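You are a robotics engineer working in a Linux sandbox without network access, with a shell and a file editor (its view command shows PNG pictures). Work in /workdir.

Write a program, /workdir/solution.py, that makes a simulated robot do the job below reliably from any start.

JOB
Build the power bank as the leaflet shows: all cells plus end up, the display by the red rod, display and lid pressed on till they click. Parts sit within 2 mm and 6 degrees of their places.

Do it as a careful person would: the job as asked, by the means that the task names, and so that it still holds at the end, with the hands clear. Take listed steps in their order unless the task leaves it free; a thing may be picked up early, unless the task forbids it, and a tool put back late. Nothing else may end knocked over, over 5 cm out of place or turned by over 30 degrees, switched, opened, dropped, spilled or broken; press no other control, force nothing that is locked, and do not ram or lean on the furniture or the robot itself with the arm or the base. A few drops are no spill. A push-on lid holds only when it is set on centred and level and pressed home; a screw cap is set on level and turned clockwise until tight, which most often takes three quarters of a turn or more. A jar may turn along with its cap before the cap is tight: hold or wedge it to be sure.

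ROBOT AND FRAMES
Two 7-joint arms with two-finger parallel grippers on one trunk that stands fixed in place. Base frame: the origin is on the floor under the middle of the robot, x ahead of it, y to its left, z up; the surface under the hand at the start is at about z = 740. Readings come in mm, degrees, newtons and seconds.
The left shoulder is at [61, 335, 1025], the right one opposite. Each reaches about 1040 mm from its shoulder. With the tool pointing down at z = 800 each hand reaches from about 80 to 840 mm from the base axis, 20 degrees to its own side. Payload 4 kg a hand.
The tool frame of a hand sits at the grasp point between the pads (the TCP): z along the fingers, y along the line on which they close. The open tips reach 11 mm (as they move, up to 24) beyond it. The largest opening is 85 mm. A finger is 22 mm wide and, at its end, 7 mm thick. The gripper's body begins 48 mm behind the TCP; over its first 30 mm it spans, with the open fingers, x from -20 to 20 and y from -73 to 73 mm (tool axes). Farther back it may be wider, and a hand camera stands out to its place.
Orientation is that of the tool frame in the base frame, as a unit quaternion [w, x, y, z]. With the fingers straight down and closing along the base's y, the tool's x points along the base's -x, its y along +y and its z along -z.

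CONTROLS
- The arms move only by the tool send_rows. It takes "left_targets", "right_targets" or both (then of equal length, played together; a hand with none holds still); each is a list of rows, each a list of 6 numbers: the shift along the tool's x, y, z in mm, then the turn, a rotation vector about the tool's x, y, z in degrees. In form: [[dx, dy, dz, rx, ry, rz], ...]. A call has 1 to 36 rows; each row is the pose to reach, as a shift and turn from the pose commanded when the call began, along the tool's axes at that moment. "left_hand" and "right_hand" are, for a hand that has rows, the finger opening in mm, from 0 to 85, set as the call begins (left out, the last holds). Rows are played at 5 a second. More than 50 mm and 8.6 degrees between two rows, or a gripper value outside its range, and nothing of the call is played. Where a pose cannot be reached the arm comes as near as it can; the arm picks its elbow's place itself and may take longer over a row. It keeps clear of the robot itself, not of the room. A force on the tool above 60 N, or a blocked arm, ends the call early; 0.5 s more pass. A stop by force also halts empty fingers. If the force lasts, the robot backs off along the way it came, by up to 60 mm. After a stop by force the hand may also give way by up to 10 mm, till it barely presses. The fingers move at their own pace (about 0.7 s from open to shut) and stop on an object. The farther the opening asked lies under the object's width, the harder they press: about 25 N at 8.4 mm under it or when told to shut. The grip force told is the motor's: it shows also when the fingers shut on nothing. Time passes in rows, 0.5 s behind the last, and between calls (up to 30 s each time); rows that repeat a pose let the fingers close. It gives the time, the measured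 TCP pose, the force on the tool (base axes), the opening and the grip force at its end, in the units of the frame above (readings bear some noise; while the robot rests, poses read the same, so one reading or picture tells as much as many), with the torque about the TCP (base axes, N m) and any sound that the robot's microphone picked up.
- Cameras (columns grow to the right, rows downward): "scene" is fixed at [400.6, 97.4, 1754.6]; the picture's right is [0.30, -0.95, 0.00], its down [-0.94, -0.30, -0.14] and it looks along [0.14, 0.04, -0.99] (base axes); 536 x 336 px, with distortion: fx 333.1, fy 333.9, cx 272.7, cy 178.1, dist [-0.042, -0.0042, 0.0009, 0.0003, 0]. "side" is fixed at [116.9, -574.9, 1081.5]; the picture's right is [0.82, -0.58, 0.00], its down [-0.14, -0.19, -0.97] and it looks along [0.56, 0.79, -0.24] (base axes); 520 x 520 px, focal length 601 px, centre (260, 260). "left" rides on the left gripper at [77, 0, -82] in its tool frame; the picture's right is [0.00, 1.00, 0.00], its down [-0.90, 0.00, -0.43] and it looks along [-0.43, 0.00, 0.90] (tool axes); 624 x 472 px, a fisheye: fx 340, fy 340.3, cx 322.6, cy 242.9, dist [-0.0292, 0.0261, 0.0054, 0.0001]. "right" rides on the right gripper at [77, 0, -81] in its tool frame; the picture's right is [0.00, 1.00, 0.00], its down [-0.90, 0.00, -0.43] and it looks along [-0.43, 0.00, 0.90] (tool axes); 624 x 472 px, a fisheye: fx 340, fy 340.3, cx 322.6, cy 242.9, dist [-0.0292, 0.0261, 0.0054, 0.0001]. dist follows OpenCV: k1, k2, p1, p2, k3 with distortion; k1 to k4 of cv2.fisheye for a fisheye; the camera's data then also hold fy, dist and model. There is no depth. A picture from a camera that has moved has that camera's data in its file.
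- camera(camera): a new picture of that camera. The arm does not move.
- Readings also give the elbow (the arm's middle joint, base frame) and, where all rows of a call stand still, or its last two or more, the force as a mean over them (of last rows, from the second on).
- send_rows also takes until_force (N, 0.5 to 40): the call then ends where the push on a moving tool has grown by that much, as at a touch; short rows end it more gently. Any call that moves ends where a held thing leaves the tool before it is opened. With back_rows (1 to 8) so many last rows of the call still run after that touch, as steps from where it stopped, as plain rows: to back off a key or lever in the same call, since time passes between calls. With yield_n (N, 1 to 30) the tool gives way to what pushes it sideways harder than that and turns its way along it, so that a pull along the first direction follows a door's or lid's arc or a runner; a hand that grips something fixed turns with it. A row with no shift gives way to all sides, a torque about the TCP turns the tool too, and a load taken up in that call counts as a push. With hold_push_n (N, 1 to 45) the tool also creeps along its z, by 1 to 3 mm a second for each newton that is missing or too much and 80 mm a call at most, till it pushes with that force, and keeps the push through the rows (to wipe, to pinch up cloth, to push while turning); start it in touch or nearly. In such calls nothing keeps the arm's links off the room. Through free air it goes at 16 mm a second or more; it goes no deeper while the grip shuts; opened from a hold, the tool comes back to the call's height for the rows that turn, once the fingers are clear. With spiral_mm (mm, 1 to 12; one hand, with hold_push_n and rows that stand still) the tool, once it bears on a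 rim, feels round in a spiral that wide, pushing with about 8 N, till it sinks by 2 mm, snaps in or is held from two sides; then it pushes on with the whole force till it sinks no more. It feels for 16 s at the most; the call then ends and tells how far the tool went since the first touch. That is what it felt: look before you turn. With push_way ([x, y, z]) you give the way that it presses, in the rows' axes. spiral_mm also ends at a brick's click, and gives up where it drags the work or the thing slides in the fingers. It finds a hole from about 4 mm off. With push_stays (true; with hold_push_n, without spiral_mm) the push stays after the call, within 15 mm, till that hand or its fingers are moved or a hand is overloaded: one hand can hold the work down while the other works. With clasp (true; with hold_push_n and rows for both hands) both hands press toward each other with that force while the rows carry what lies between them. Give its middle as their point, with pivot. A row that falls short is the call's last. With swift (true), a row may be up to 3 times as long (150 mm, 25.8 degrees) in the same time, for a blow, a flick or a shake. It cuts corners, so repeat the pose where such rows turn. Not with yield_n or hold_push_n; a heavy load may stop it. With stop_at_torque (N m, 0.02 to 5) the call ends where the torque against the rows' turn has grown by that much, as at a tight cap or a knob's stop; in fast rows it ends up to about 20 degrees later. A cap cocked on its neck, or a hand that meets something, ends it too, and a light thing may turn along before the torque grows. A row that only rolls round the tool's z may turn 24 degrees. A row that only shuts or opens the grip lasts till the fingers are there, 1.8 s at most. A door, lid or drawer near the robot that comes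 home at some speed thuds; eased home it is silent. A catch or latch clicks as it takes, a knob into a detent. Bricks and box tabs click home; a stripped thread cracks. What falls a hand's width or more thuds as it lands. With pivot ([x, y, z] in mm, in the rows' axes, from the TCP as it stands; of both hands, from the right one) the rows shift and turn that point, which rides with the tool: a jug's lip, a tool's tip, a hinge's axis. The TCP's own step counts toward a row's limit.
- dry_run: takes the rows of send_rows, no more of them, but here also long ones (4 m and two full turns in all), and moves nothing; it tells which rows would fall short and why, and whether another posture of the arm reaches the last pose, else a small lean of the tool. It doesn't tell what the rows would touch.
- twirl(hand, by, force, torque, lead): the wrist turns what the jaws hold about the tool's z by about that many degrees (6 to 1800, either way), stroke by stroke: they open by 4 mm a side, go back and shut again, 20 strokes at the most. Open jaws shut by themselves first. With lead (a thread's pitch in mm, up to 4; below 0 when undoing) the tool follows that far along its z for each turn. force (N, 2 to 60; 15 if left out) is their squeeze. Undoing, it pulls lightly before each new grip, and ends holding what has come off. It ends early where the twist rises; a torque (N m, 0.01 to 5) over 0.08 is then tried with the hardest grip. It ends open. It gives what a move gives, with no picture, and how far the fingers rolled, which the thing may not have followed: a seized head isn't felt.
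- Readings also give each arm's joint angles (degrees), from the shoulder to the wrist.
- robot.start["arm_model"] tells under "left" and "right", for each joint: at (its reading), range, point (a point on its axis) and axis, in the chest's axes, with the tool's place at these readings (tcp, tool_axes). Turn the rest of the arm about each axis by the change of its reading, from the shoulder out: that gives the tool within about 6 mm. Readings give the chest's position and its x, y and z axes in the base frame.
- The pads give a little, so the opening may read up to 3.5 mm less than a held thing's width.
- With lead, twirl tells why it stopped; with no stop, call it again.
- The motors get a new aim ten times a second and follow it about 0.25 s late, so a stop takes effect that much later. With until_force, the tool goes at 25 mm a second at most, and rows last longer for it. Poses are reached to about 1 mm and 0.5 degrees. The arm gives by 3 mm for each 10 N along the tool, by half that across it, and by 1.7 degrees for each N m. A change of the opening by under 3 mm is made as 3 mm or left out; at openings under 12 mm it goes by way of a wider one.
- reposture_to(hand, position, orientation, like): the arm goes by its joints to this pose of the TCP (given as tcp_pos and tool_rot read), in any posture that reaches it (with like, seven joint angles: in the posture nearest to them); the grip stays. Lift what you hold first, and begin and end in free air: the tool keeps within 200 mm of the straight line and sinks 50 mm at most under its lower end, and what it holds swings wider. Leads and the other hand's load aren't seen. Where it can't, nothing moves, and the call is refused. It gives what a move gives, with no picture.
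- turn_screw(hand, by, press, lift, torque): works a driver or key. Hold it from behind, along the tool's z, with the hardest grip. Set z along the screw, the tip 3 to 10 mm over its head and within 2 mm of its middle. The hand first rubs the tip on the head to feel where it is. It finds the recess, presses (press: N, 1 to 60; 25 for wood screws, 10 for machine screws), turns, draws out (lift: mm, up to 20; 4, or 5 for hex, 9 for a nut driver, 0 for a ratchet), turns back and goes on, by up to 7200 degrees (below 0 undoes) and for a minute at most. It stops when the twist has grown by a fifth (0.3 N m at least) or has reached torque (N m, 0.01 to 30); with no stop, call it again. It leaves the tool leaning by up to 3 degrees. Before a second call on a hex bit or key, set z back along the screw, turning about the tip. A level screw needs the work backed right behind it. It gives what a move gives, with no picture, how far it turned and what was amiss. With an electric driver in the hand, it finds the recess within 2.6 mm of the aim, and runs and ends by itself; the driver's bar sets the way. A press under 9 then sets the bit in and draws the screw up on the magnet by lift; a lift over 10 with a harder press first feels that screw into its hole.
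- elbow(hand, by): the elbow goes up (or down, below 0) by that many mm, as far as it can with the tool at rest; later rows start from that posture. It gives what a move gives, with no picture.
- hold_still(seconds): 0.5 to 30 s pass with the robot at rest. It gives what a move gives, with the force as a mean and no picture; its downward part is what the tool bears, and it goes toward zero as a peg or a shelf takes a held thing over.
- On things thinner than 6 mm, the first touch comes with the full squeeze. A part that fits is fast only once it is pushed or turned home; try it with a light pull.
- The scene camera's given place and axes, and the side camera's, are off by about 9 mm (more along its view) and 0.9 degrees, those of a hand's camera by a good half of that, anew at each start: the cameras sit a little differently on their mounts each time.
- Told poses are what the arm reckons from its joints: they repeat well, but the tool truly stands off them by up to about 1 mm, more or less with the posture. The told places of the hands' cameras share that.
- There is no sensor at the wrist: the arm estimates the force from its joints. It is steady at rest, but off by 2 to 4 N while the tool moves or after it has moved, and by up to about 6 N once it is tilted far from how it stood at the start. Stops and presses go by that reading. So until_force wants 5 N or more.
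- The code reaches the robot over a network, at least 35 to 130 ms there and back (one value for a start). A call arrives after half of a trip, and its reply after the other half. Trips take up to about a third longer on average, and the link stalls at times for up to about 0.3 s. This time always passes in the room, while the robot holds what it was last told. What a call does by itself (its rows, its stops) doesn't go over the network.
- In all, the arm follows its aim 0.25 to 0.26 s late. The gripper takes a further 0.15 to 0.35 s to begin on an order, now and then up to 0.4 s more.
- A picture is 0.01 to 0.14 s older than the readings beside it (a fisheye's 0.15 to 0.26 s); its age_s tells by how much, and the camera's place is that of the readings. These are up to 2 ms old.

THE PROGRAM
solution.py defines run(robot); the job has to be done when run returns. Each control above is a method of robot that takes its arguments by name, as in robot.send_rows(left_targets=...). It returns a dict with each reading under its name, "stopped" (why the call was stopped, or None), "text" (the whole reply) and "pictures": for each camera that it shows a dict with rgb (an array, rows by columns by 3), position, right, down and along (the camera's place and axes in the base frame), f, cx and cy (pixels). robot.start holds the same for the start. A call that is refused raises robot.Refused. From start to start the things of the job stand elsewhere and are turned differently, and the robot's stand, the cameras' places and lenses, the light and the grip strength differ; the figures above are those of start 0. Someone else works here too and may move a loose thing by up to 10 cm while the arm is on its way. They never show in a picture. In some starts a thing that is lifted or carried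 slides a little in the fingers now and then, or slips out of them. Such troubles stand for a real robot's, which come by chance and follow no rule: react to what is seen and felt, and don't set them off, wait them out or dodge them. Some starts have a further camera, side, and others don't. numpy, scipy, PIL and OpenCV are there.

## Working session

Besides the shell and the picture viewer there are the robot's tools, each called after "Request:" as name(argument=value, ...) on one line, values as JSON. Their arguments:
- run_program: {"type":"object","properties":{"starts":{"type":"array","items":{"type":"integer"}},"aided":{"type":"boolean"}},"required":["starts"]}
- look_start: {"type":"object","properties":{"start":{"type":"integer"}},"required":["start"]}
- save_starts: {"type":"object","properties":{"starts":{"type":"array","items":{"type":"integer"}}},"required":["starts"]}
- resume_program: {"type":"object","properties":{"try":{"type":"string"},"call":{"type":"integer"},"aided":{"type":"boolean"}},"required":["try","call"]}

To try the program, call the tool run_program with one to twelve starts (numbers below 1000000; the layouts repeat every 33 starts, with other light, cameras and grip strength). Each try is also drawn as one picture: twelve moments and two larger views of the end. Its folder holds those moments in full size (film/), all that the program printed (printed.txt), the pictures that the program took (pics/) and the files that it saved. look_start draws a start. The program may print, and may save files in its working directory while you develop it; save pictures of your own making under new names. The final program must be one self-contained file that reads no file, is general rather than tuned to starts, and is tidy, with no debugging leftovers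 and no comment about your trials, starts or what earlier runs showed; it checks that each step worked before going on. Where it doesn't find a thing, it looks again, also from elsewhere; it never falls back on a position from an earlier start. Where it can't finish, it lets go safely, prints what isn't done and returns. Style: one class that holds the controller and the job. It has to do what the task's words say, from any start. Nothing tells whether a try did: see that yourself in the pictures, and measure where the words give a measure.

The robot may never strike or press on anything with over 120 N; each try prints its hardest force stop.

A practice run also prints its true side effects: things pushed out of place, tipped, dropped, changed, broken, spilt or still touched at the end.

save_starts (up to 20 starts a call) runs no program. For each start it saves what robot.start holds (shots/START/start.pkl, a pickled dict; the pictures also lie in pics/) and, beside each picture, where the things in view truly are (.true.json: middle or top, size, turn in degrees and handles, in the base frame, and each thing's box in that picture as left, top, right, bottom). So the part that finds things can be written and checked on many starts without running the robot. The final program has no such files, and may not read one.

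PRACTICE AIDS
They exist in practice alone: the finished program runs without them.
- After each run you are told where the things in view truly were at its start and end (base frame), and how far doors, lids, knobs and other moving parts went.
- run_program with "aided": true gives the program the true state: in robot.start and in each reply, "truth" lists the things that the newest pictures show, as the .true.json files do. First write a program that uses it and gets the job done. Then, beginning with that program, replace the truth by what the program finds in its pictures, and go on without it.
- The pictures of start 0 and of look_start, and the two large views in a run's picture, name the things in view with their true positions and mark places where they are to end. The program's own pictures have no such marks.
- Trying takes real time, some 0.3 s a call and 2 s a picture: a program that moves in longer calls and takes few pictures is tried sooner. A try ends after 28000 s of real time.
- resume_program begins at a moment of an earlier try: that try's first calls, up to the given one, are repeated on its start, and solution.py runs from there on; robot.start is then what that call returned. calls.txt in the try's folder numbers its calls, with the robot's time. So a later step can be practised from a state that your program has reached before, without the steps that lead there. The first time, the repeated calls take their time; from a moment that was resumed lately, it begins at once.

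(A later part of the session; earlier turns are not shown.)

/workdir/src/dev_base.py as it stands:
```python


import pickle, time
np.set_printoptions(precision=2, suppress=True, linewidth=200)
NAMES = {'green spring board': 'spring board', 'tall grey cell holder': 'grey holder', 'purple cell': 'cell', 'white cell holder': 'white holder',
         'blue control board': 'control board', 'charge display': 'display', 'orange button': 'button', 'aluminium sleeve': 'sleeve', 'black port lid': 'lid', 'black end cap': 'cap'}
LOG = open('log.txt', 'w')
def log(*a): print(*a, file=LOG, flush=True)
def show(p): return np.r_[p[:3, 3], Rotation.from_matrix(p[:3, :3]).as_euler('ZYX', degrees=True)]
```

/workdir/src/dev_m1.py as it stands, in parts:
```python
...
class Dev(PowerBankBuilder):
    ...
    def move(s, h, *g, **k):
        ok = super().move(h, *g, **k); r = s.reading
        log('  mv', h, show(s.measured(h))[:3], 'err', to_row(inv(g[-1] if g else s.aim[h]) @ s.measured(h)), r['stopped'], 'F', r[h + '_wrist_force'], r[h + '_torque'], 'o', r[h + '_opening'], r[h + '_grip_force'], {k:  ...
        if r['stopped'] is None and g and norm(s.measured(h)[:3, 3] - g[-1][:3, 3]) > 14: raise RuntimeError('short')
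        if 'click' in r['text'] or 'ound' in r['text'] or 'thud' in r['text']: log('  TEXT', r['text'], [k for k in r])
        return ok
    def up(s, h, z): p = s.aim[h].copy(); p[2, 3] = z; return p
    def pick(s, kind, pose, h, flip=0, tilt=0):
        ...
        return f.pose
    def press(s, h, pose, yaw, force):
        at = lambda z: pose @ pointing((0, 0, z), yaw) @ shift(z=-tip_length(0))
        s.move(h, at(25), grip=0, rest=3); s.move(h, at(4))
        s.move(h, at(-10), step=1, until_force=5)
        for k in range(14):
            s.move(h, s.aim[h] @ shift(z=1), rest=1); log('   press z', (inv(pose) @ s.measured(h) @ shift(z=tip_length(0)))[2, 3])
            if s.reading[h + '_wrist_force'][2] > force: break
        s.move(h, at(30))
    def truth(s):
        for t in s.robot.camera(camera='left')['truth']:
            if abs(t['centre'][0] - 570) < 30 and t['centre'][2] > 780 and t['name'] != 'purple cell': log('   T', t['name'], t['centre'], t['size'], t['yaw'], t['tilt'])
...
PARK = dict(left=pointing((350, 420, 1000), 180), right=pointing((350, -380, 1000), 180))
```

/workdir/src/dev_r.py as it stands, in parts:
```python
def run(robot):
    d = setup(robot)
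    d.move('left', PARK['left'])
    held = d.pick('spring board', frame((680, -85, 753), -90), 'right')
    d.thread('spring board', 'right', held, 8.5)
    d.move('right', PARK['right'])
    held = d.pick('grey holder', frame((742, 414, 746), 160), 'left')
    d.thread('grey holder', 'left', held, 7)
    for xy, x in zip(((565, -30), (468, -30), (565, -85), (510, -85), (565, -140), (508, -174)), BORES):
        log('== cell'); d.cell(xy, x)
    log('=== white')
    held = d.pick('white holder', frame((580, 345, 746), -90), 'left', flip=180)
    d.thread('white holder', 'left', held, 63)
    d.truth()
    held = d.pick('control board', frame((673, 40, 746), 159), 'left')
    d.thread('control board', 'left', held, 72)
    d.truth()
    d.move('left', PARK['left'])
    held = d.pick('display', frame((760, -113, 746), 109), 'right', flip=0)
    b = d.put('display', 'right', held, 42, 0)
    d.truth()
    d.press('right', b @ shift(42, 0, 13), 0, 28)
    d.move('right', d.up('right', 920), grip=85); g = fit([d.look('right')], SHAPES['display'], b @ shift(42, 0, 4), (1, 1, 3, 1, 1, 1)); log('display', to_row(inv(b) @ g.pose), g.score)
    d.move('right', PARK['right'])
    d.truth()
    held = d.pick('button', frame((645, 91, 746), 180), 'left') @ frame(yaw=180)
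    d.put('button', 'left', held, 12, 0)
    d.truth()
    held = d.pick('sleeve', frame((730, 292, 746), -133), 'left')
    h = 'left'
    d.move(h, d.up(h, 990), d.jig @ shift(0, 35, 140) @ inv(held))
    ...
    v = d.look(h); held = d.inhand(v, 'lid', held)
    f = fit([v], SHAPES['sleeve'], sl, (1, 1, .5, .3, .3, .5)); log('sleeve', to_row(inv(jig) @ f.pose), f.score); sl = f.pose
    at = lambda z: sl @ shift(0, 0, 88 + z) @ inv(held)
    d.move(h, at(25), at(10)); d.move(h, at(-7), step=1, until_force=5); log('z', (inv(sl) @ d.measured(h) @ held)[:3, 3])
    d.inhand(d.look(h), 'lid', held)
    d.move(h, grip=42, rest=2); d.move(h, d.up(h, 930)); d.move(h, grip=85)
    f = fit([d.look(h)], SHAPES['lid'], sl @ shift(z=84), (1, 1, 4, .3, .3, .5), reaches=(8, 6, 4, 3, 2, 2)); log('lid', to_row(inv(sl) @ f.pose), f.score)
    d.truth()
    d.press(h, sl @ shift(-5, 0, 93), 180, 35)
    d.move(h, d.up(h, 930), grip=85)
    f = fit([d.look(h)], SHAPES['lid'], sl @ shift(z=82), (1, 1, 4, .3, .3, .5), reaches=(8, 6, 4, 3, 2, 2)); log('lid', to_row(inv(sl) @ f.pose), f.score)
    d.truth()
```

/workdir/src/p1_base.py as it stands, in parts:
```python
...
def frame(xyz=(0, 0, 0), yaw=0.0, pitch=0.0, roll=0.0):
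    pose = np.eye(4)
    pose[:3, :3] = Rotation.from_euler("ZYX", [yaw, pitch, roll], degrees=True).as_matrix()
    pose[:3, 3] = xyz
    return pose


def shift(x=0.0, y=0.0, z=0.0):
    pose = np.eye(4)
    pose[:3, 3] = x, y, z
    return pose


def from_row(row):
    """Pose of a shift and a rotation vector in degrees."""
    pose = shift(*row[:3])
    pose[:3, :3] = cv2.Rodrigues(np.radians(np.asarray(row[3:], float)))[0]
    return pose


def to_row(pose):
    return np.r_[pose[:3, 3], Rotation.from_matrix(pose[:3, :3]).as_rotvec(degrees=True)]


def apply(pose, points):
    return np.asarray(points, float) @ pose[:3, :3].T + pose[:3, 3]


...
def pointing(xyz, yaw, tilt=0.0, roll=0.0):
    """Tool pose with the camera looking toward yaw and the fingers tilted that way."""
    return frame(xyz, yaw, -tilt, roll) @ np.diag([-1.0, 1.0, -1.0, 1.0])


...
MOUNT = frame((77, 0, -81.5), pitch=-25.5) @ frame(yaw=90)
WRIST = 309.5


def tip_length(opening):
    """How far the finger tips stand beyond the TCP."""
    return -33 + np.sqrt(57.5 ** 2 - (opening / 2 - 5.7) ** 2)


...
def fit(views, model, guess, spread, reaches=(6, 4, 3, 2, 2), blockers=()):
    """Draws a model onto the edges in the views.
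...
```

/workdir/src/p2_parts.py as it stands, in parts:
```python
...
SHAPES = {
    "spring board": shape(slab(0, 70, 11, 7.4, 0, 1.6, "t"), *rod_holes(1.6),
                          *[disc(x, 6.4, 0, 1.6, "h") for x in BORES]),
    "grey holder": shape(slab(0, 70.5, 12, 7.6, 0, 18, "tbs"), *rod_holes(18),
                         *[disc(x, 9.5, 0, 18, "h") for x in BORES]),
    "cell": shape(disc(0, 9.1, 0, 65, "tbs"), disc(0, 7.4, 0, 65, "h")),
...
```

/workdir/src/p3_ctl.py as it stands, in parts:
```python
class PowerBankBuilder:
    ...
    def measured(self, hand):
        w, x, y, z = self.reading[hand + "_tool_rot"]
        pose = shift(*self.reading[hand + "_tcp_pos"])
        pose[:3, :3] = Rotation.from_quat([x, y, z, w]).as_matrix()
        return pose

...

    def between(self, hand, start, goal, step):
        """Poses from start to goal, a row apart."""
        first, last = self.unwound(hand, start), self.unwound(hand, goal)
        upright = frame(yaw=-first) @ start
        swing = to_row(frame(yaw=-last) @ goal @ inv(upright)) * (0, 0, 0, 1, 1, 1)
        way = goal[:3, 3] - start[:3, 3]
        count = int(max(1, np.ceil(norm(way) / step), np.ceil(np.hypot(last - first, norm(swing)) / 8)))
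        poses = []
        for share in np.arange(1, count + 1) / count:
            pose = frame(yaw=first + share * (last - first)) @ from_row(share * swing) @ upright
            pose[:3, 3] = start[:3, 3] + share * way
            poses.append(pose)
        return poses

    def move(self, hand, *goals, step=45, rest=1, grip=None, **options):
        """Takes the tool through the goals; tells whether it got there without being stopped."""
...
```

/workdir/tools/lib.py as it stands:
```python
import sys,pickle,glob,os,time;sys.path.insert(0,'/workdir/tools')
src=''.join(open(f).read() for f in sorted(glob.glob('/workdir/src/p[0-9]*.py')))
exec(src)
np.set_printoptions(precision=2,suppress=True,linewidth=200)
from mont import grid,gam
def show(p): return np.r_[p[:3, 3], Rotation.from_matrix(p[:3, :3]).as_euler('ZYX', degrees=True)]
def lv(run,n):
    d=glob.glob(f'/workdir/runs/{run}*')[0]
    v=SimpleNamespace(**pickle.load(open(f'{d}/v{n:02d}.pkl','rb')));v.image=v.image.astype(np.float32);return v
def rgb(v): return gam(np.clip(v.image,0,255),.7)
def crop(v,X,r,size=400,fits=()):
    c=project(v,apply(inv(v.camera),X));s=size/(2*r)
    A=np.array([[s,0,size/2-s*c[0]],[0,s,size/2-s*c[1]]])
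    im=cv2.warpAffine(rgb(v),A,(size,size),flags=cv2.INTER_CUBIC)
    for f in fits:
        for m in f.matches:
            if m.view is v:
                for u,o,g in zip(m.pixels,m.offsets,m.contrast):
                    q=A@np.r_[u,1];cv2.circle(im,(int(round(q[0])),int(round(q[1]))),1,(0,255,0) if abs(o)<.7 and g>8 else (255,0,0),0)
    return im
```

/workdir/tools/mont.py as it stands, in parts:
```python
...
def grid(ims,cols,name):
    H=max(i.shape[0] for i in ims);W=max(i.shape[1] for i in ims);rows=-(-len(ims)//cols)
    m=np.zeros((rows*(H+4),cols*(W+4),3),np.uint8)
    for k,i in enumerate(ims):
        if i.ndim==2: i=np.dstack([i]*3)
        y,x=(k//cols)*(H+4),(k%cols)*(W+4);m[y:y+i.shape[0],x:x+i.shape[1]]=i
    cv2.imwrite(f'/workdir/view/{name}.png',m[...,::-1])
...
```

View /workdir/runs/012_start0/film.png

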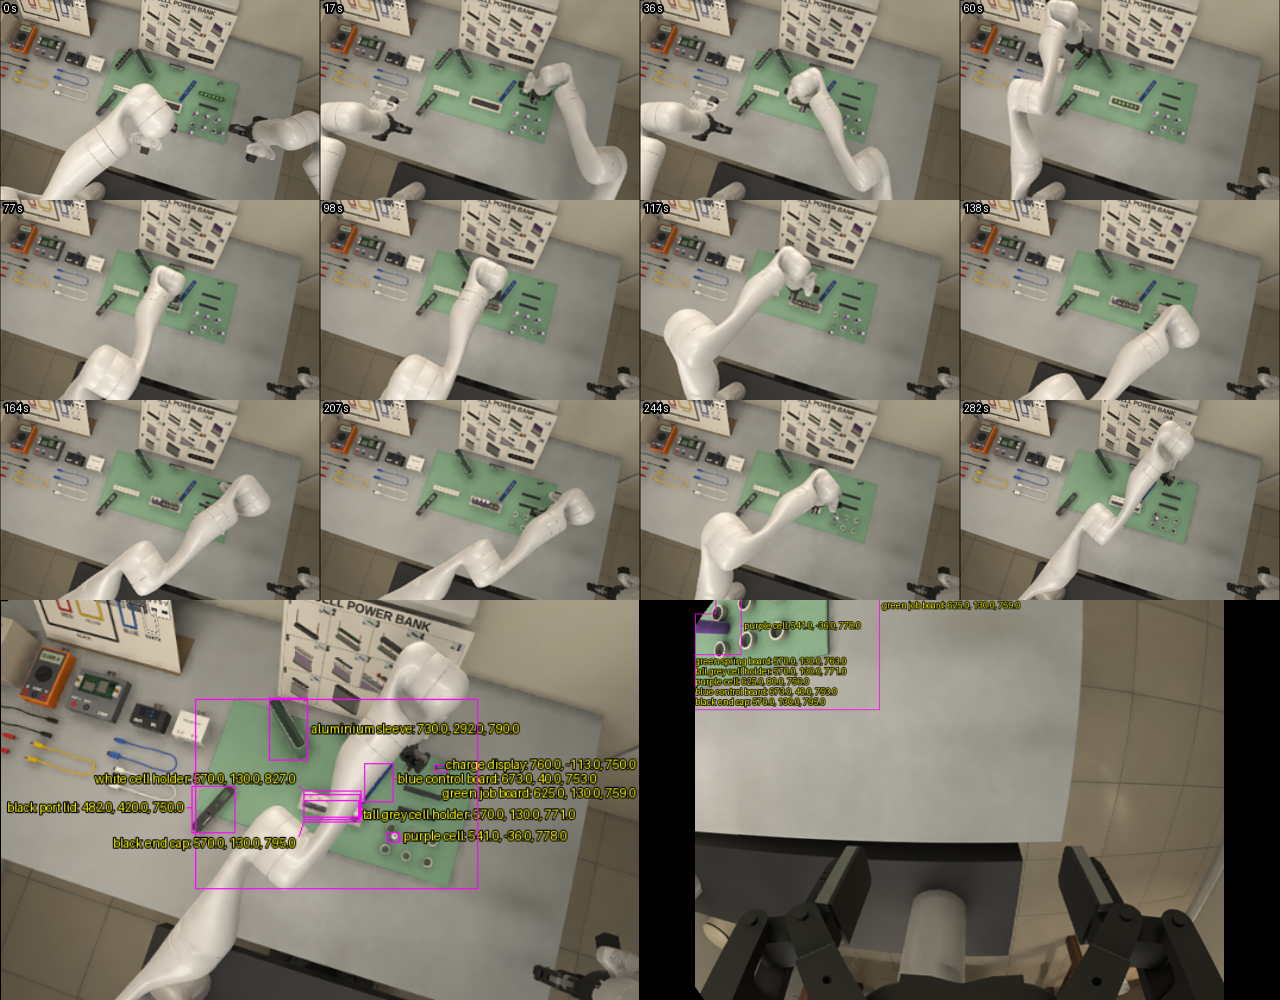

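```bash
cd /workdir/tools; cat > /tmp/t.py <<'E'
from lib import *
ims=[]
g=pointing((0,0,45),0)@shift(z=-tip_length(18.2));held=inv(g)@frame(yaw=180)
for n in (11,13,15,17,19):
    v=lv('012',n);best=None
    for dz,p in itertools.product((2,0,-2,-4,-6,-9),(-8,-4,0,4,8)):
        G=v.tool@held@shift(z=50)@frame(pitch=p)@shift(z=dz-50)
        f=fit([v],SHAPES['cell'],G,(2,.5,2,.5,3,.01),reaches=(4,3,2,2))
        if best is None or f.score>best.score: best=f
    print(n,to_row(inv(v.tool@held)@best.pose),best.score)
    ims.append(crop(v,apply(v.tool,(0,0,30)),90,300,[best]))
grid(ims,5,'a')
E
PYTHONPATH=. python3 /tmp/t.py
```

```text
Traceback (most recent call last):
  File "/tmp/t.py", line 1, in <module>
    from lib import *
  File "/workdir/tools/lib.py", line 3, in <module>
    exec(src)
    ~~~~^^^^^
  File "<string>", line 9, in <module>
ModuleNotFoundError: No module named 'cv2'
```

View /workdir/view/a.png

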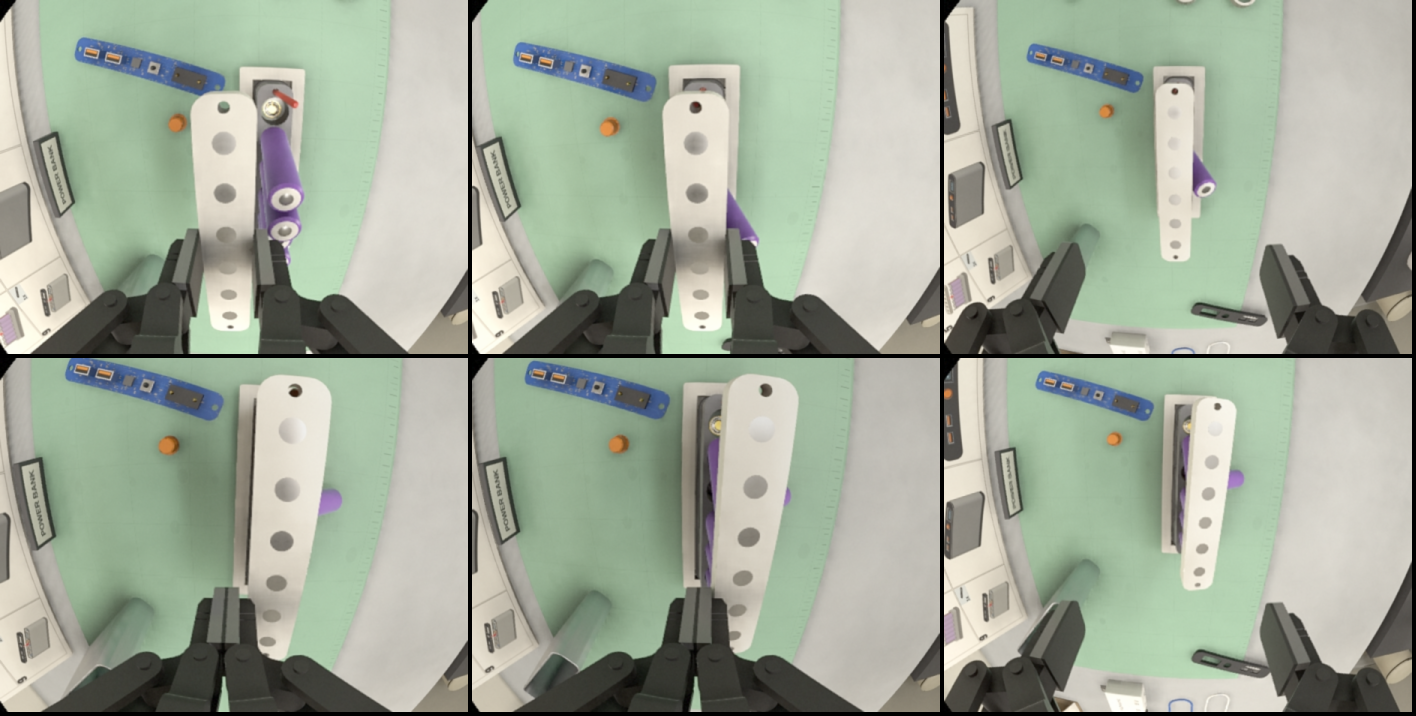

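```bash
cd /workdir/tools; cp /tmp/t.py t.py; python3 t.py
```

```text
11 [-1.52 -0.02 -2.05 -0.2   0.57  0.  ] 0.7039083331686603
13 [-2.06 -0.22 -1.57 -0.5  -0.41 -0.  ] 0.6385972565745239
15 [-0.36 -0.61  2.03 -0.37  0.98 -0.  ] 0.6377511257871763
17 [-0.63 -0.3   1.89 -0.16  0.59 -0.  ] 0.6566699291920554
19 [-1.06  0.04 -4.11  0.01  0.82 -0.  ] 0.6936683332924468
```

View /workdir/view/a.png

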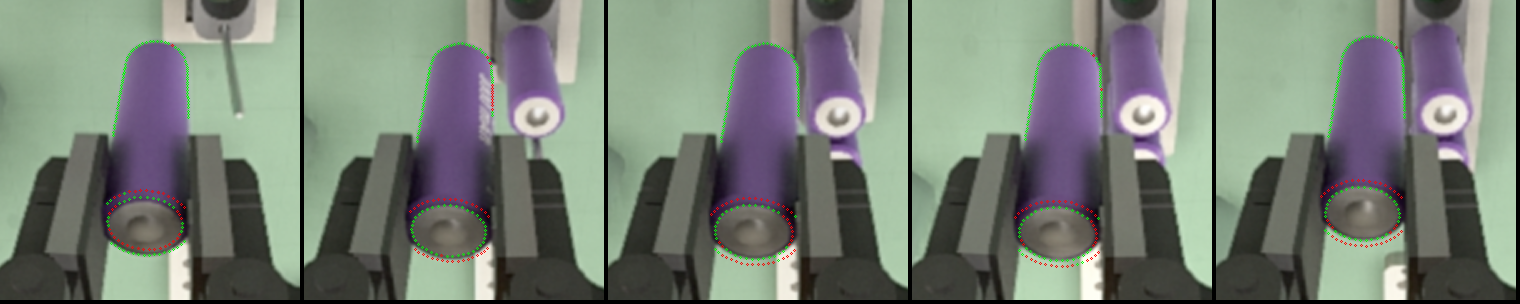

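```bash
cd /workdir/src && python3 - <<'E'
s=open('p3_ctl.py').read()
s=s.replace('''    def between(self''','''    def stretch(self, hand, tool):
        """Distance from the shoulder to the wrist."""
        return norm(apply(tool, (0, 0, -WRIST)) - self.shoulder[hand])

    def within_reach(self, hand, tool):
        """The pose, leant about the TCP no more than the arm's length asks."""
        axis = np.cross(tool[:3, 2], tool[:3, 3] - self.shoulder[hand])
        step = from_row(np.r_[0, 0, 0, 0.5 * axis / norm(axis)])
        tool = tool.copy()
        for _ in range(90):
            if self.stretch(hand, tool) <= REACH:
                break
            tool[:3, :3] = step[:3, :3] @ tool[:3, :3]
        return tool

    def between(self''')
open('p3_ctl.py','w').write(s)
s=open('p1_base.py').read()
s=s.replace("WRIST = 309.5","WRIST = 309.5\nREACH = 722")
open('p1_base.py','w').write(s)
s=open('dev_m1.py').read()
s=s.replace("        ok = super().move(h, *g, **k)","        g = [s.within_reach(h, p) for p in g]; ok = super().move(h, *g, **k)")
open('dev_m1.py','w').write(s)
s=open('dev_r.py').read()
a=s.index("    d.move('left', PARK['left'])");b=s.index("    held = d.pick('control board'")
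s=s[:a]+"""    d.move('left', shift(z=3) @ d.measured('left')); d.move('left', grip=38, rest=2); d.move('left', d.up('left', 930)); log('=== white')
    T = robot.camera(camera='left')['truth']; log([t['centre'] for t in T if 'cell' in t['name']])
"""+s[b:]
open('dev_r.py','w').write(s)
E
cat p1_base.py p2_parts.py p3_ctl.py dev_base.py dev_m1.py dev_r.py > ../solution.py; tail -1 ../runs/011_start0/calls.txt
```

```text
168 279.0 s send_rows
```

Request:
resume_program(try="011_start0", call=168, aided=true)

```text
start 0: the program ran to its end; ended at 483 s after 160 calls; force stops 0; side effects: none; picture: runs/013_start0/film.png
truly, at the start (base frame, mm): green spring board middle [680.0, -85.0, 755.0], turned -90.0 degrees; tall grey cell holder middle [742.0, 414.0, 755.0], turned 160.0 degrees; purple cell middle [468.0, -30.0, 778.0], turned 18.0 degrees; purple cell middle [510.0, -85.0, 778.0], turned -90.0 degrees; purple cell middle [508.0, -174.0, 778.0], turned -111.0 degrees; purple cell middle [565.0, -30.0, 778.0], turned -90.0 degrees; purple cell middle [565.0, -85.0, 778.0], turned -90.0 degrees; purple cell middle [565.0, -140.0, 778.0], turned -90.0 degrees; white cell holder middle [580.0, 345.0, 752.0], turned -90.0 degrees; blue control board middle [673.0, 40.0, 753.0], turned 159.0 degrees; orange button middle [645.0, 91.0, 751.0], turned 166.0 degrees; aluminium sleeve middle [730.0, 292.0, 790.0], turned -133.0 degrees; charge display middle [760.0, -113.0, 750.0], turned 109.0 degrees; black port lid middle [482.0, 420.0, 750.0], turned -23.0 degrees; black end cap middle [570.0, 130.0, 795.0], turned -90.0 degrees; green job board middle [625.0, 130.0, 759.0], turned -90.0 degrees
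truly, at the end (base frame, mm): green spring board middle [570.0, 129.0, 763.0], turned -90.0 degrees; tall grey cell holder middle [571.0, 129.0, 771.0], turned -90.0 degrees; purple cell middle [571.0, 160.0, 798.0], turned -72.0 degrees; purple cell middle [571.0, 119.0, 798.0], turned 180.0 degrees; purple cell middle [571.0, 77.0, 798.0], turned 159.0 degrees; purple cell middle [571.0, 181.0, 798.0], turned -180.0 degrees; purple cell middle [571.0, 139.0, 798.0], turned 180.0 degrees; purple cell middle [571.0, 98.0, 798.0], turned 172.0 degrees; white cell holder middle [571.0, 129.0, 827.0], turned -90.0 degrees; blue control board middle [570.0, 129.0, 839.0], turned -90.0 degrees; orange button middle [570.0, 117.0, 844.0], turned 78.0 degrees; aluminium sleeve middle [571.0, 129.0, 801.0], turned -90.0 degrees; charge display middle [570.0, 87.0, 843.0], turned -90.0 degrees; black port lid middle [570.0, 128.0, 847.0], turned -90.0 degrees; black end cap middle [570.0, 130.0, 795.0], turned -90.0 degrees; green job board middle [625.0, 130.0, 759.0], turned -90.0 degrees
```

```bash
cat > /workdir/tools/lg.sh <<'E'
cat /workdir/runs/$1*/log.txt | sed 's/stopped in row.*got/STOP/' | awk '/  mv/{if($0~/STOP|stopped/)print; else {split($0,a," F "); F=a[2]}; next} /press z/{print $0, F; next}1' | cut -c1-${2:-300} | grep -v "  view"
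E
sh /workdir/tools/lg.sh 013
```

```text
=== white
[[571.0, 129.0, 772.0], [571.0, 160.0, 798.0], [571.0, 119.0, 798.0], [571.0, 77.0, 798.0], [571.0, 181.0, 798.0], [571.0, 139.0, 798.0], [571.0, 98.0, 798.0], [571.0, 129.0, 827.0]]
control board seen [673.17  40.55 746.09 159.26   0.02   0.  ] 0.7951622466498333
control board in hand [-1.78 -0.03  2.52  0.01  0.6   0.2 ] 0.7732282347973789
jig [570.68 130.67 756.92 -89.82  -0.01   0.01] 0.4819921194591963
control board in hand [ 0.75  0.03 -0.94 -0.17 -0.79 -0.1 ] 0.7166536750718697
  mv left [570.9 162.5 859.4] err [ 0.28  0.19 -5.37  0.08  0.04 -0.18] STOP F [-0.7, 1.0, 0.3] [-0.09, -0.1, 0.07] o 6.9 24.9 
part z 77.34377895441148
control board in hand [ 1.05  0.05 -0.85  0.57 -0.33 -0.11] 0.7306288595389799
control board placed [ 0.82  0.39 75.56 -0.08 -0.25  0.07] 0.8347694983405743
   T white cell holder [571.0, 129.0, 827.0] [141.0, 24.0, 12.0] -90.0 0
   T blue control board [571.0, 129.0, 839.0] [140.0, 22.0, 13.0] -90.0 0
   T black end cap [570.0, 130.0, 795.0] [146.0, 29.0, 92.0] -90.0 0
display seen [ 761.15 -112.98  745.97  108.59   -0.     -0.  ] 0.5791597676114268
display in hand [ 0.65  0.04  0.71  0.45  2.34 -0.06] 0.861503539357568
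blue [ 0.78  1.06 75.67 -0.04 -0.29  0.14] 0.7738119601134054
  mv right [571.7  89.7 866.4] err [ 0.29  0.29 -8.36 -0.01 -0.13 -0.21] STOP F [-2.5, 1.2, 3.1] [-0.18, -0.51, 0.01] o 16.0 24.6 
z [41.43  0.37  8.34]
display in hand [-0.2   0.02  0.23  0.26  0.41  0.02] 0.8146822036652628
display placed [42.94 -0.19  4.81  0.    0.35 -0.35] 0.5756698893187219
   T white cell holder [571.0, 129.0, 827.0] [141.0, 24.0, 12.0] -90.0 0
   T blue control board [571.0, 129.0, 839.0] [140.0, 22.0, 13.0] -90.0 0
   T charge display [571.0, 87.0, 843.0] [30.0, 16.0, 8.0] -90.0 0
   T black end cap [570.0, 130.0, 795.0] [146.0, 29.0, 92.0] -90.0 0
  mv right [571.1  87.4 871. ] err [ -0.01  -0.09 -10.91   0.12   0.29   0.3 ] STOP F [-1.8, -0.3, 1.7] [0.05, -0.23, -0.13] o 0.0 15.0 
   press z 0.8070559309853067 [-1.7, -0.3, 2.9] [0.06, -0.24, -0.11] o 0.0 14.8 
   press z 0.5075582426211938 [-1.6, -0.4, 5.1] [0.03, -0.25, -0.15] o 0.0 15.2 
   press z 0.5076293876576798 [-2.4, -0.8, 6.1] [0.06, -0.25, -0.13] o 0.0 15.4 
   press z 0.4081291635587192 [-2.7, -1.1, 7.4] [0.05, -0.22, -0.12] o 0.0 15.1 
   press z 0.4086276715923347 [-3.1, -1.4, 8.7] [0.03, -0.23, -0.12] o 0.0 14.8 
   press z 0.3087740894370299 [-3.3, -1.8, 10.1] [0.02, -0.18, -0.12] o 0.0 14.9 
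   press z 0.30854469177388566 [-2.1, -1.1, 10.6] [0.04, -0.27, -0.14] o 0.0 14.9 
   press z 0.3089434468338794 [-4.0, -2.3, 12.4] [-0.01, -0.24, -0.13] o 0.0 15.4 
   press z 0.20894471470130327 [-4.0, -2.2, 12.3] [0.0, -0.25, -0.11] o 0.0 15.4 
   press z 0.20904446767492502 [-3.1, -1.8, 13.1] [0.0, -0.25, -0.11] o 0.0 15.4 
   press z 0.10911688057894864 [-4.1, -2.5, 15.6] [-0.05, -0.19, -0.1] o 0.0 15.4 
   press z 0.10911688057894864 [-4.1, -2.4, 15.6] [-0.06, -0.18, -0.08] o 0.0 14.7 
   press z 0.10948288124973615 [-4.0, -2.6, 16.8] [-0.07, -0.2, -0.09] o 0.0 15.7 
   press z 0.009555294153646088 [-4.4, -3.0, 18.0] [-0.06, -0.2, -0.08] o 0.0 14.9 
display [42.47  0.37  3.89 -0.02  0.1  -0.07] 0.7129417691667107
   T white cell holder [571.0, 130.0, 827.0] [141.0, 24.0, 12.0] -90.0 0
   T blue control board [571.0, 129.0, 839.0] [140.0, 22.0, 13.0] -90.0 0
   T charge display [571.0, 87.0, 843.0] [30.0, 16.0, 8.0] -90.0 0
button seen [645.67  91.52 745.97 180.    -0.01  -0.  ] 0.558660743819542
button in hand [-0.88  1.06  0.52 -0.11 -0.14 -0.  ] 0.34803223093960134
blue [ 0.13  1.35 75.69 -0.05 -0.27  0.26] 0.6855039112093256
  mv left [570.2 116.8 865.2] err [ 0.25  0.11 -5.48  0.03 -0.2   0.26] STOP F [0.1, -0.7, 0.1] [0.11, 0.09, 0.09] o 11.6 25.0 
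z [12.17 -0.11  5.48]
button in hand [ 0.33 -0.27 -0.25  0.02  0.06  0.  ] 0.4193920069895175
button placed [11.97 -1.07  4.9   0.12  0.06 -0.  ] 0.6933012123466421
   T white cell holder [571.0, 130.0, 827.0] [141.0, 24.0, 12.0] -90.0 0
   T blue control board [570.0, 130.0, 839.0] [140.0, 22.0, 13.0] -90.0 0
   T orange button [570.0, 117.0, 844.0] [15.0, 15.0, 11.0] 78.0 0
   T charge display [570.0, 87.0, 843.0] [30.0, 16.0, 8.0] -90.0 0
   T black end cap [570.0, 130.0, 795.0] [146.0, 29.0, 92.0] -90.0 0
sleeve seen [ 729.92  292.52  745.18 -132.75   -0.08   -0.05] 0.7835698271031337
sleeve in hand [-0.21 -0.28  0.06 -0.1   0.22 -0.23] 0.6981660742988088
blue [-0.7   3.68 75.38 -0.08 -0.28  0.16] 0.20697123018035088
jig [-0.65  0.62 -0.15 -0.08  0.29  0.13] 0.3936631908619371
z [ 0.02  0.62 69.6 ]
  mv left [570.9 129.9 843. ] err [-0.48  0.04 -9.4   0.02  0.1  -0.05] STOP F [0.1, 0.5, -0.8] [-0.12, 0.14, 0.16] o 28.8 24.9 
z [ 0.3  0.  -0.6]
sleeve in hand [ 0.14  0.21  0.16  0.13 -0.1   0.09] 0.7407254785497703
sleeve [ 1.07  0.   -1.68 -0.11  0.27  0.16] 0.7082017376273637
   T white cell holder [571.0, 130.0, 827.0] [141.0, 24.0, 12.0] -90.0 0
   T blue control board [570.0, 130.0, 839.0] [140.0, 22.0, 13.0] -90.0 0
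   T orange button [570.0, 117.0, 844.0] [15.0, 15.0, 11.0] 78.0 0
   T aluminium sleeve [571.0, 130.0, 801.0] [146.0, 29.0, 88.0] -90.0 0
   T charge display [570.0, 87.0, 843.0] [30.0, 16.0, 8.0] -90.0 0
   T black end cap [570.0, 130.0, 795.0] [146.0, 29.0, 92.0] -90.0 0
lid seen [482.11 420.74 745.77 -22.99  -0.05  -0.  ] 0.7920744237569929
lid in hand [ 0.01 -0.05 -0.16 -0.47  0.06  0.06] 0.7730062807320863
sleeve [ 1.02 -0.11 -1.58 -0.14  0.09  0.1 ] 0.6281655452535094
  mv left [570.9 128.8 870.1] err [ 0.13 -0.17 -5.85  0.08  0.49  0.32] STOP F [-0.6, 0.5, 0.1] [-0.11, -0.08, 0.08] o 28.8 25.1 
z [ 0.36  0.16 86.86]
lid in hand [ 0.14  0.09 -0.3   0.62 -1.73  0.  ] 0.7210254637755568
lid [ 0.08  0.26 84.12  0.01 -0.35  0.39] 0.6719552099298945
   T white cell holder [571.0, 129.0, 827.0] [141.0, 24.0, 12.0] -90.0 0
   T blue control board [570.0, 129.0, 839.0] [140.0, 22.0, 13.0] -90.0 0
   T orange button [570.0, 117.0, 844.0] [15.0, 15.0, 11.0] 78.0 0
   T aluminium sleeve [571.0, 130.0, 801.0] [146.0, 29.0, 88.0] -90.0 0
   T charge display [570.0, 87.0, 843.0] [30.0, 16.0, 8.0] -90.0 0
   T black port lid [571.0, 128.0, 847.0] [146.0, 29.0, 9.0] -90.0 2
   T black end cap [570.0, 130.0, 795.0] [146.0, 29.0, 92.0] -90.0 0
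  mv left [571.5 133.7 875.4] err [  0.15  -0.54 -12.89  -0.1   -0.1   -0.18] STOP F [1.1, 2.2, -0.1] [-0.12, 0.23, 0.05] o 0.0 14.6 
   press z 2.793615689590144 [1.2, 2.0, 2.0] [-0.21, 0.11, 0.1] o 0.0 15.1 
   press z 2.694009966537994 [0.8, 2.5, 3.6] [-0.25, 0.13, 0.1] o 0.0 15.1 
   press z 2.5958517282602607 [0.7, 2.7, 5.0] [-0.25, 0.2, 0.11] o 0.0 15.2 
   press z 2.494938791051176 [0.9, 1.3, 6.1] [-0.17, 0.09, 0.11] o 0.0 15.6 
   press z 2.395842088101439 [-0.3, 0.7, 7.5] [-0.1, 0.05, 0.08] o 0.0 15.7 
   press z 2.395842088101439 [0.0, 1.2, 9.0] [-0.11, 0.04, 0.08] o 0.0 15.3 
   press z 2.2972925488483398 [-0.1, 1.4, 10.5] [-0.12, 0.04, 0.07] o 0.0 14.8 
   press z 2.198097043777736 [-0.5, 1.6, 12.1] [-0.14, 0.05, 0.08] o 0.0 15.3 
   press z 2.1995445285522663 [-0.9, 1.8, 13.6] [-0.14, 0.07, 0.08] o 0.0 15.4 
   press z 2.199935829527746 [-0.9, 1.9, 13.6] [-0.15, 0.06, 0.07] o 0.0 15.2 
   press z 2.200444849630159 [-1.4, 2.1, 15.2] [-0.15, 0.07, 0.08] o 0.0 15.5 
   press z 2.102128836762251 [-1.8, 2.4, 16.8] [-0.16, 0.09, 0.09] o 0.0 15.5 
   press z 2.1018860533497055 [-1.4, 2.8, 18.2] [-0.17, 0.06, 0.06] o 0.0 15.1 
   press z 2.002884321103501 [-1.5, 3.0, 19.7] [-0.19, 0.07, 0.07] o 0.0 15.1 
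lid [ 0.23  0.04 84.1   0.01 -0.24  0.07] 0.6272315673658394
   T white cell holder [571.0, 129.0, 827.0] [141.0, 24.0, 12.0] -90.0 0
   T blue control board [570.0, 129.0, 839.0] [140.0, 22.0, 13.0] -90.0 0
   T orange button [570.0, 117.0, 844.0] [15.0, 15.0, 11.0] 78.0 0
   T aluminium sleeve [571.0, 129.0, 801.0] [146.0, 29.0, 88.0] -90.0 0
   T charge display [570.0, 87.0, 843.0] [30.0, 16.0, 8.0] -90.0 0
   T black port lid [570.0, 128.0, 847.0] [146.0, 29.0, 9.0] -90.0 2
   T black end cap [570.0, 130.0, 795.0] [146.0, 29.0, 92.0] -90.0 0
```

```bash
cd /workdir/tools; grep -n "view\|placed\|in hand\|^lid\|^disp\|^sleeve" ../runs/013_start0/log.txt | grep -B1 -v view | grep -o "view.*\|:[a-z].*\[" | tr '\n' ' ' | cut -c1-900; cat > t.py <<'E'
from lib import *
J=frame((570.5,130,757),-90)
ims=[crop(lv('013',n),apply(J,(x,0,85)),r,380) for n,x,r in ((4,0,150),(6,30,120),(7,42,90),(8,42,70),(9,30,100),(12,20,100),(13,20,120),(17,0,150),(21,0,150),(20,20,180),(22,0,150),(15,0,250))]
grid(ims,4,'a')
E
python3 t.py
```

```text
view 1 :control board in hand [ view 2 :control board in hand [ view 3 :control board in hand [ view 4 :control board placed [ view 5 :display seen [ view 6 :display in hand [ view 7 :display in hand [ view 8 :display placed [ view 9 :display [ view 11 :button in hand [ view 12 :button in hand [ view 13 :button placed [ view 14 :sleeve seen [ view 15 :sleeve in hand [ view 16 :sleeve in hand [ view 17 :sleeve [ view 18 :lid seen [ view 19 :lid in hand [ :sleeve [ view 20 :lid in hand [ view 21 :lid [ view 22 :lid [ 
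```

View /workdir/view/a.png

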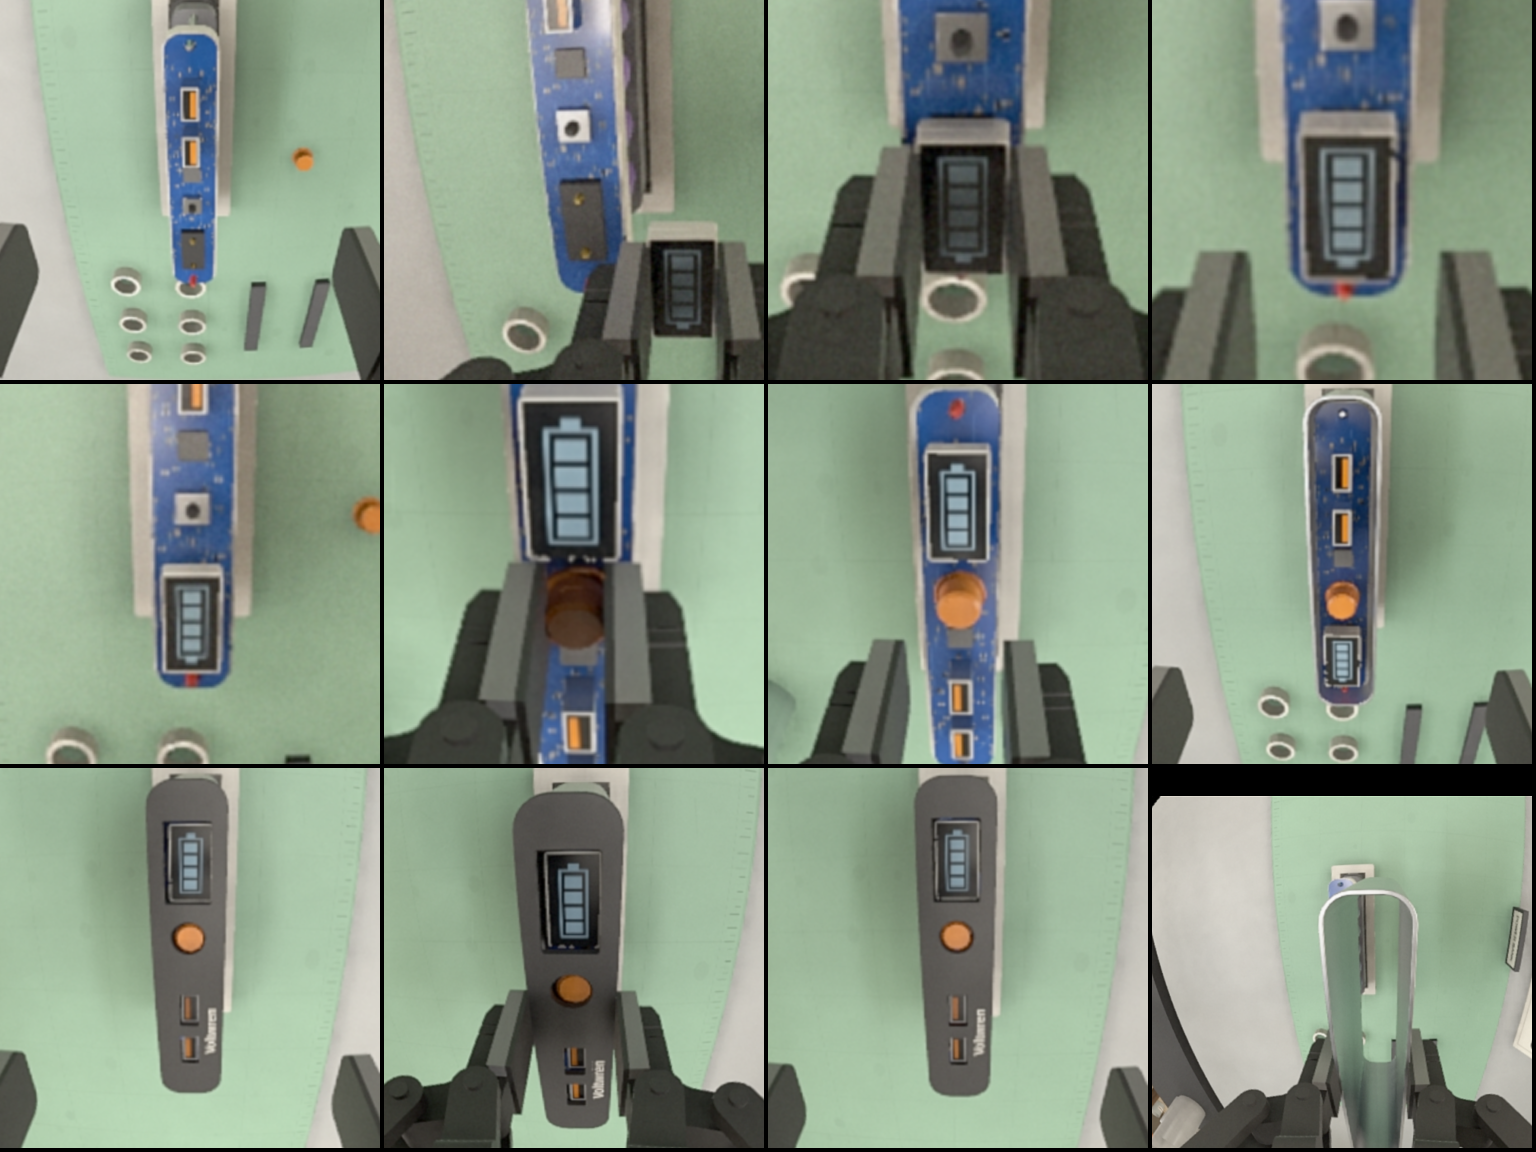

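```bash
cd /workdir/runs/013_start0; awk 'NR>168{if($4!=p){printf "%s:%s ", $1, substr($4,1,4)}; p=$4}' calls.txt; echo; tail -1 calls.txt; grep -n "placed" -A12 log.txt | sed -n '/display placed/,/press z/p' | cut -c1-170
```

```text
169:send 172:came 173:send 174:hold 175:came 176:send 182:hold 183:came 184:send 186:hold 187:came 188:send 189:hold 190:came 191:send 194:hold 195:came 197:send 199:hold 200:came 201:send 208:hold 209:came 210:send 212:hold 213:came 214:send 216:hold 217:came 219:send 238:hold 239:came 240:send 241:came 242:send 243:hold 244:came 245:send 251:hold 252:came 253:send 255:hold 256:came 257:send 259:hold 260:came 262:send 264:hold 265:came 266:send 272:hold 273:came 274:send 278:hold 279:came 280:send 283:hold 284:came 286:send 287:hold 288:came 289:send 295:hold 296:came 297:send 299:hold 300:came 301:send 304:hold 305:came 307:send 326:hold 327:came 
328 482.7 s camera
55:display placed [42.94 -0.19  4.81  0.    0.35 -0.35] 0.5756698893187219
56-   T white cell holder [571.0, 129.0, 827.0] [141.0, 24.0, 12.0] -90.0 0
57-   T blue control board [571.0, 129.0, 839.0] [140.0, 22.0, 13.0] -90.0 0
58-   T charge display [571.0, 87.0, 843.0] [30.0, 16.0, 8.0] -90.0 0
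59-   T black end cap [570.0, 130.0, 795.0] [146.0, 29.0, 92.0] -90.0 0
60-  mv right [571.7  87.3 894.6] err [-0.23  0.49  0.49  0.04 -0.12  0.3 ] None F [-2.3, 0.8, -0.4] [-0.1, -0.44, -0.07] o 0.0 18.5 
61-  mv right [571.1  87.1 873.6] err [-0.32 -0.09  0.49 -0.04  0.29  0.3 ] None F [-1.6, -0.1, -0.2] [0.01, -0.21, -0.18] o 0.0 18.4 
62-  mv right [571.1  87.4 871. ] err [ -0.01  -0.09 -10.91   0.12   0.29   0.3 ] stopped in row 7 (right hand): the force on the tool changed by as much as was asked; th
63-  mv right [571.1  87.4 870.9] err [ 0.    0.   -0.9  -0.16  0.   -0.  ] None F [-1.7, -0.3, 2.9] [0.06, -0.24, -0.11] o 0.0 14.8 
64-   press z 0.8070559309853067
```

```bash
cd /workdir/src && python3 - <<'E'
s=open('dev_m1.py').read()
a=s.index("        for k in range(14):");b=s.index("        s.move(h, at(30))")
s=s[:a]+"""        for F in force:
            s.reading = s.robot.send_rows(**{h + '_targets': [[0] * 6] * 10}, hold_push_n=F); s.aim[h] = s.measured(h)
            log('   push', F, (inv(pose) @ s.measured(h) @ shift(z=tip_length(0)))[:3, 3], s.reading[h + '_wrist_force'], [k for k in s.reading if k not in s.robot.start], s.reading['text'].split('\\n')[0:2])
            open('text.txt', 'a').write(s.reading['text'] + '\\n----\\n')
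"""+s[b:]
s=s.replace("def press(s, h, pose, yaw, force):","def press(s, h, pose, yaw, force, z=25):").replace("s.move(h, at(25), grip=0, rest=3)","s.move(h, at(z), grip=0, rest=3)")
open('dev_m1.py','w').write(s)
s=open('dev_r.py').read()
a=s.index("    d.move('left', shift(z=3)");b=s.index("    d.move('right', d.up('right', 920)")
s=s[:a]+"""    b = d.blue = d.jig @ from_row([0.78, 1.06, 75.67, 0, 0, 0.14])
    d.press('right', b @ shift(42, 0, 13), 0, (10, 16, 22, 28, 34, 40), z=4)
"""+s[b:]
s=s.replace("d.press(h, sl @ shift(-5, 0, 93), 180, 35)","d.press(h, sl @ shift(-5, 0, 93), 180, (15, 22, 28, 34, 40)); d.truth(); d.press(h, sl @ shift(-62, 0, 93), 180, (20, 30, 40)); d.truth(); d.press(h, sl @ shift(66, 0, 93), 180, (20, 30, 40))")
open('dev_r.py','w').write(s)
E
cat p1_base.py p2_parts.py p3_ctl.py dev_base.py dev_m1.py dev_r.py > ../solution.py
```

```text
(no output)
```

Request:
resume_program(try="013_start0", call=220, aided=true)

```text
start 0: the program crashed; ended at 368 s after 10 calls; force stops 0; side effects: pb display is still touched; picture: runs/014_start0/film.png
truly, at the start (base frame, mm): green spring board middle [680.0, -85.0, 755.0], turned -90.0 degrees; tall grey cell holder middle [742.0, 414.0, 755.0], turned 160.0 degrees; purple cell middle [468.0, -30.0, 778.0], turned 18.0 degrees; purple cell middle [510.0, -85.0, 778.0], turned -90.0 degrees; purple cell middle [508.0, -174.0, 778.0], turned -111.0 degrees; purple cell middle [565.0, -30.0, 778.0], turned -90.0 degrees; purple cell middle [565.0, -85.0, 778.0], turned -90.0 degrees; purple cell middle [565.0, -140.0, 778.0], turned -90.0 degrees; white cell holder middle [580.0, 345.0, 752.0], turned -90.0 degrees; blue control board middle [673.0, 40.0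, 753.0], turned 159.0 degrees; orange button middle [645.0, 91.0, 751.0], turned 166.0 degrees; aluminium sleeve middle [730.0, 292.0, 790.0], turned -133.0 degrees; charge display middle [760.0, -113.0, 750.0], turned 109.0 degrees; black port lid middle [482.0, 420.0, 750.0], turned -23.0 degrees; black end cap middle [570.0, 130.0, 795.0], turned -90.0 degrees; green job board middle [625.0, 130.0, 759.0], turned -90.0 degrees
truly, at the end (base frame, mm): green spring board middle [570.0, 130.0, 764.0], turned -90.0 degrees; tall grey cell holder middle [570.0, 130.0, 772.0], turned -90.0 degrees; purple cell middle [570.0, 161.0, 798.0], turned -72.0 degrees; purple cell middle [570.0, 120.0, 798.0], turned 180.0 degrees; purple cell middle [570.0, 78.0, 798.0], turned 159.0 degrees; purple cell middle [570.0, 181.0, 798.0], turned -180.0 degrees; purple cell middle [570.0, 140.0, 798.0], turned 180.0 degrees; purple cell middle [570.0, 98.0, 798.0], turned 172.0 degrees; white cell holder middle [569.0, 129.0, 827.0], turned -90.0 degrees; blue control board middle [568.0, 129.0, 840.0], turned -90.0 degrees; orange button middle [645.0, 91.0, 751.0], turned 165.0 degrees; aluminium sleeve middle [730.0, 292.0, 790.0], turned -133.0 degrees; charge display middle [568.0, 87.0, 842.0], turned -90.0 degrees; black port lid middle [482.0, 420.0, 750.0], turned -23.0 degrees; black end cap middle [570.0, 130.0, 795.0], turned -90.0 degrees; green job board middle [625.0, 130.0, 759.0], turned -90.0 degrees
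Traceback (most recent call last):
  File "solution.py", line 494, in run
    d.press('right', b @ shift(42, 0, 13), 0, (10, 16, 22, 28, 34, 40), z=4)
    ~~~~~~~^^^^^^^^^^^^^^^^^^^^^^^^^^^^^^^^^^^^^^^^^^^^^^^^^^^^^^^^^^^^^^^^^
  File "solution.py", line 481, in press
    s.move(h, at(30))
    ~~~~~~^^^^^^^^^^^
  File "solution.py", line 416, in move
    if r['stopped'] is None and g and norm(s.measured(h)[:3, 3] - g[-1][:3, 3]) > 14: raise RuntimeError('short')
                                                                                      ^^^^^^^^^^^^^^^^^^^^^^^^^^^
RuntimeError: short
```

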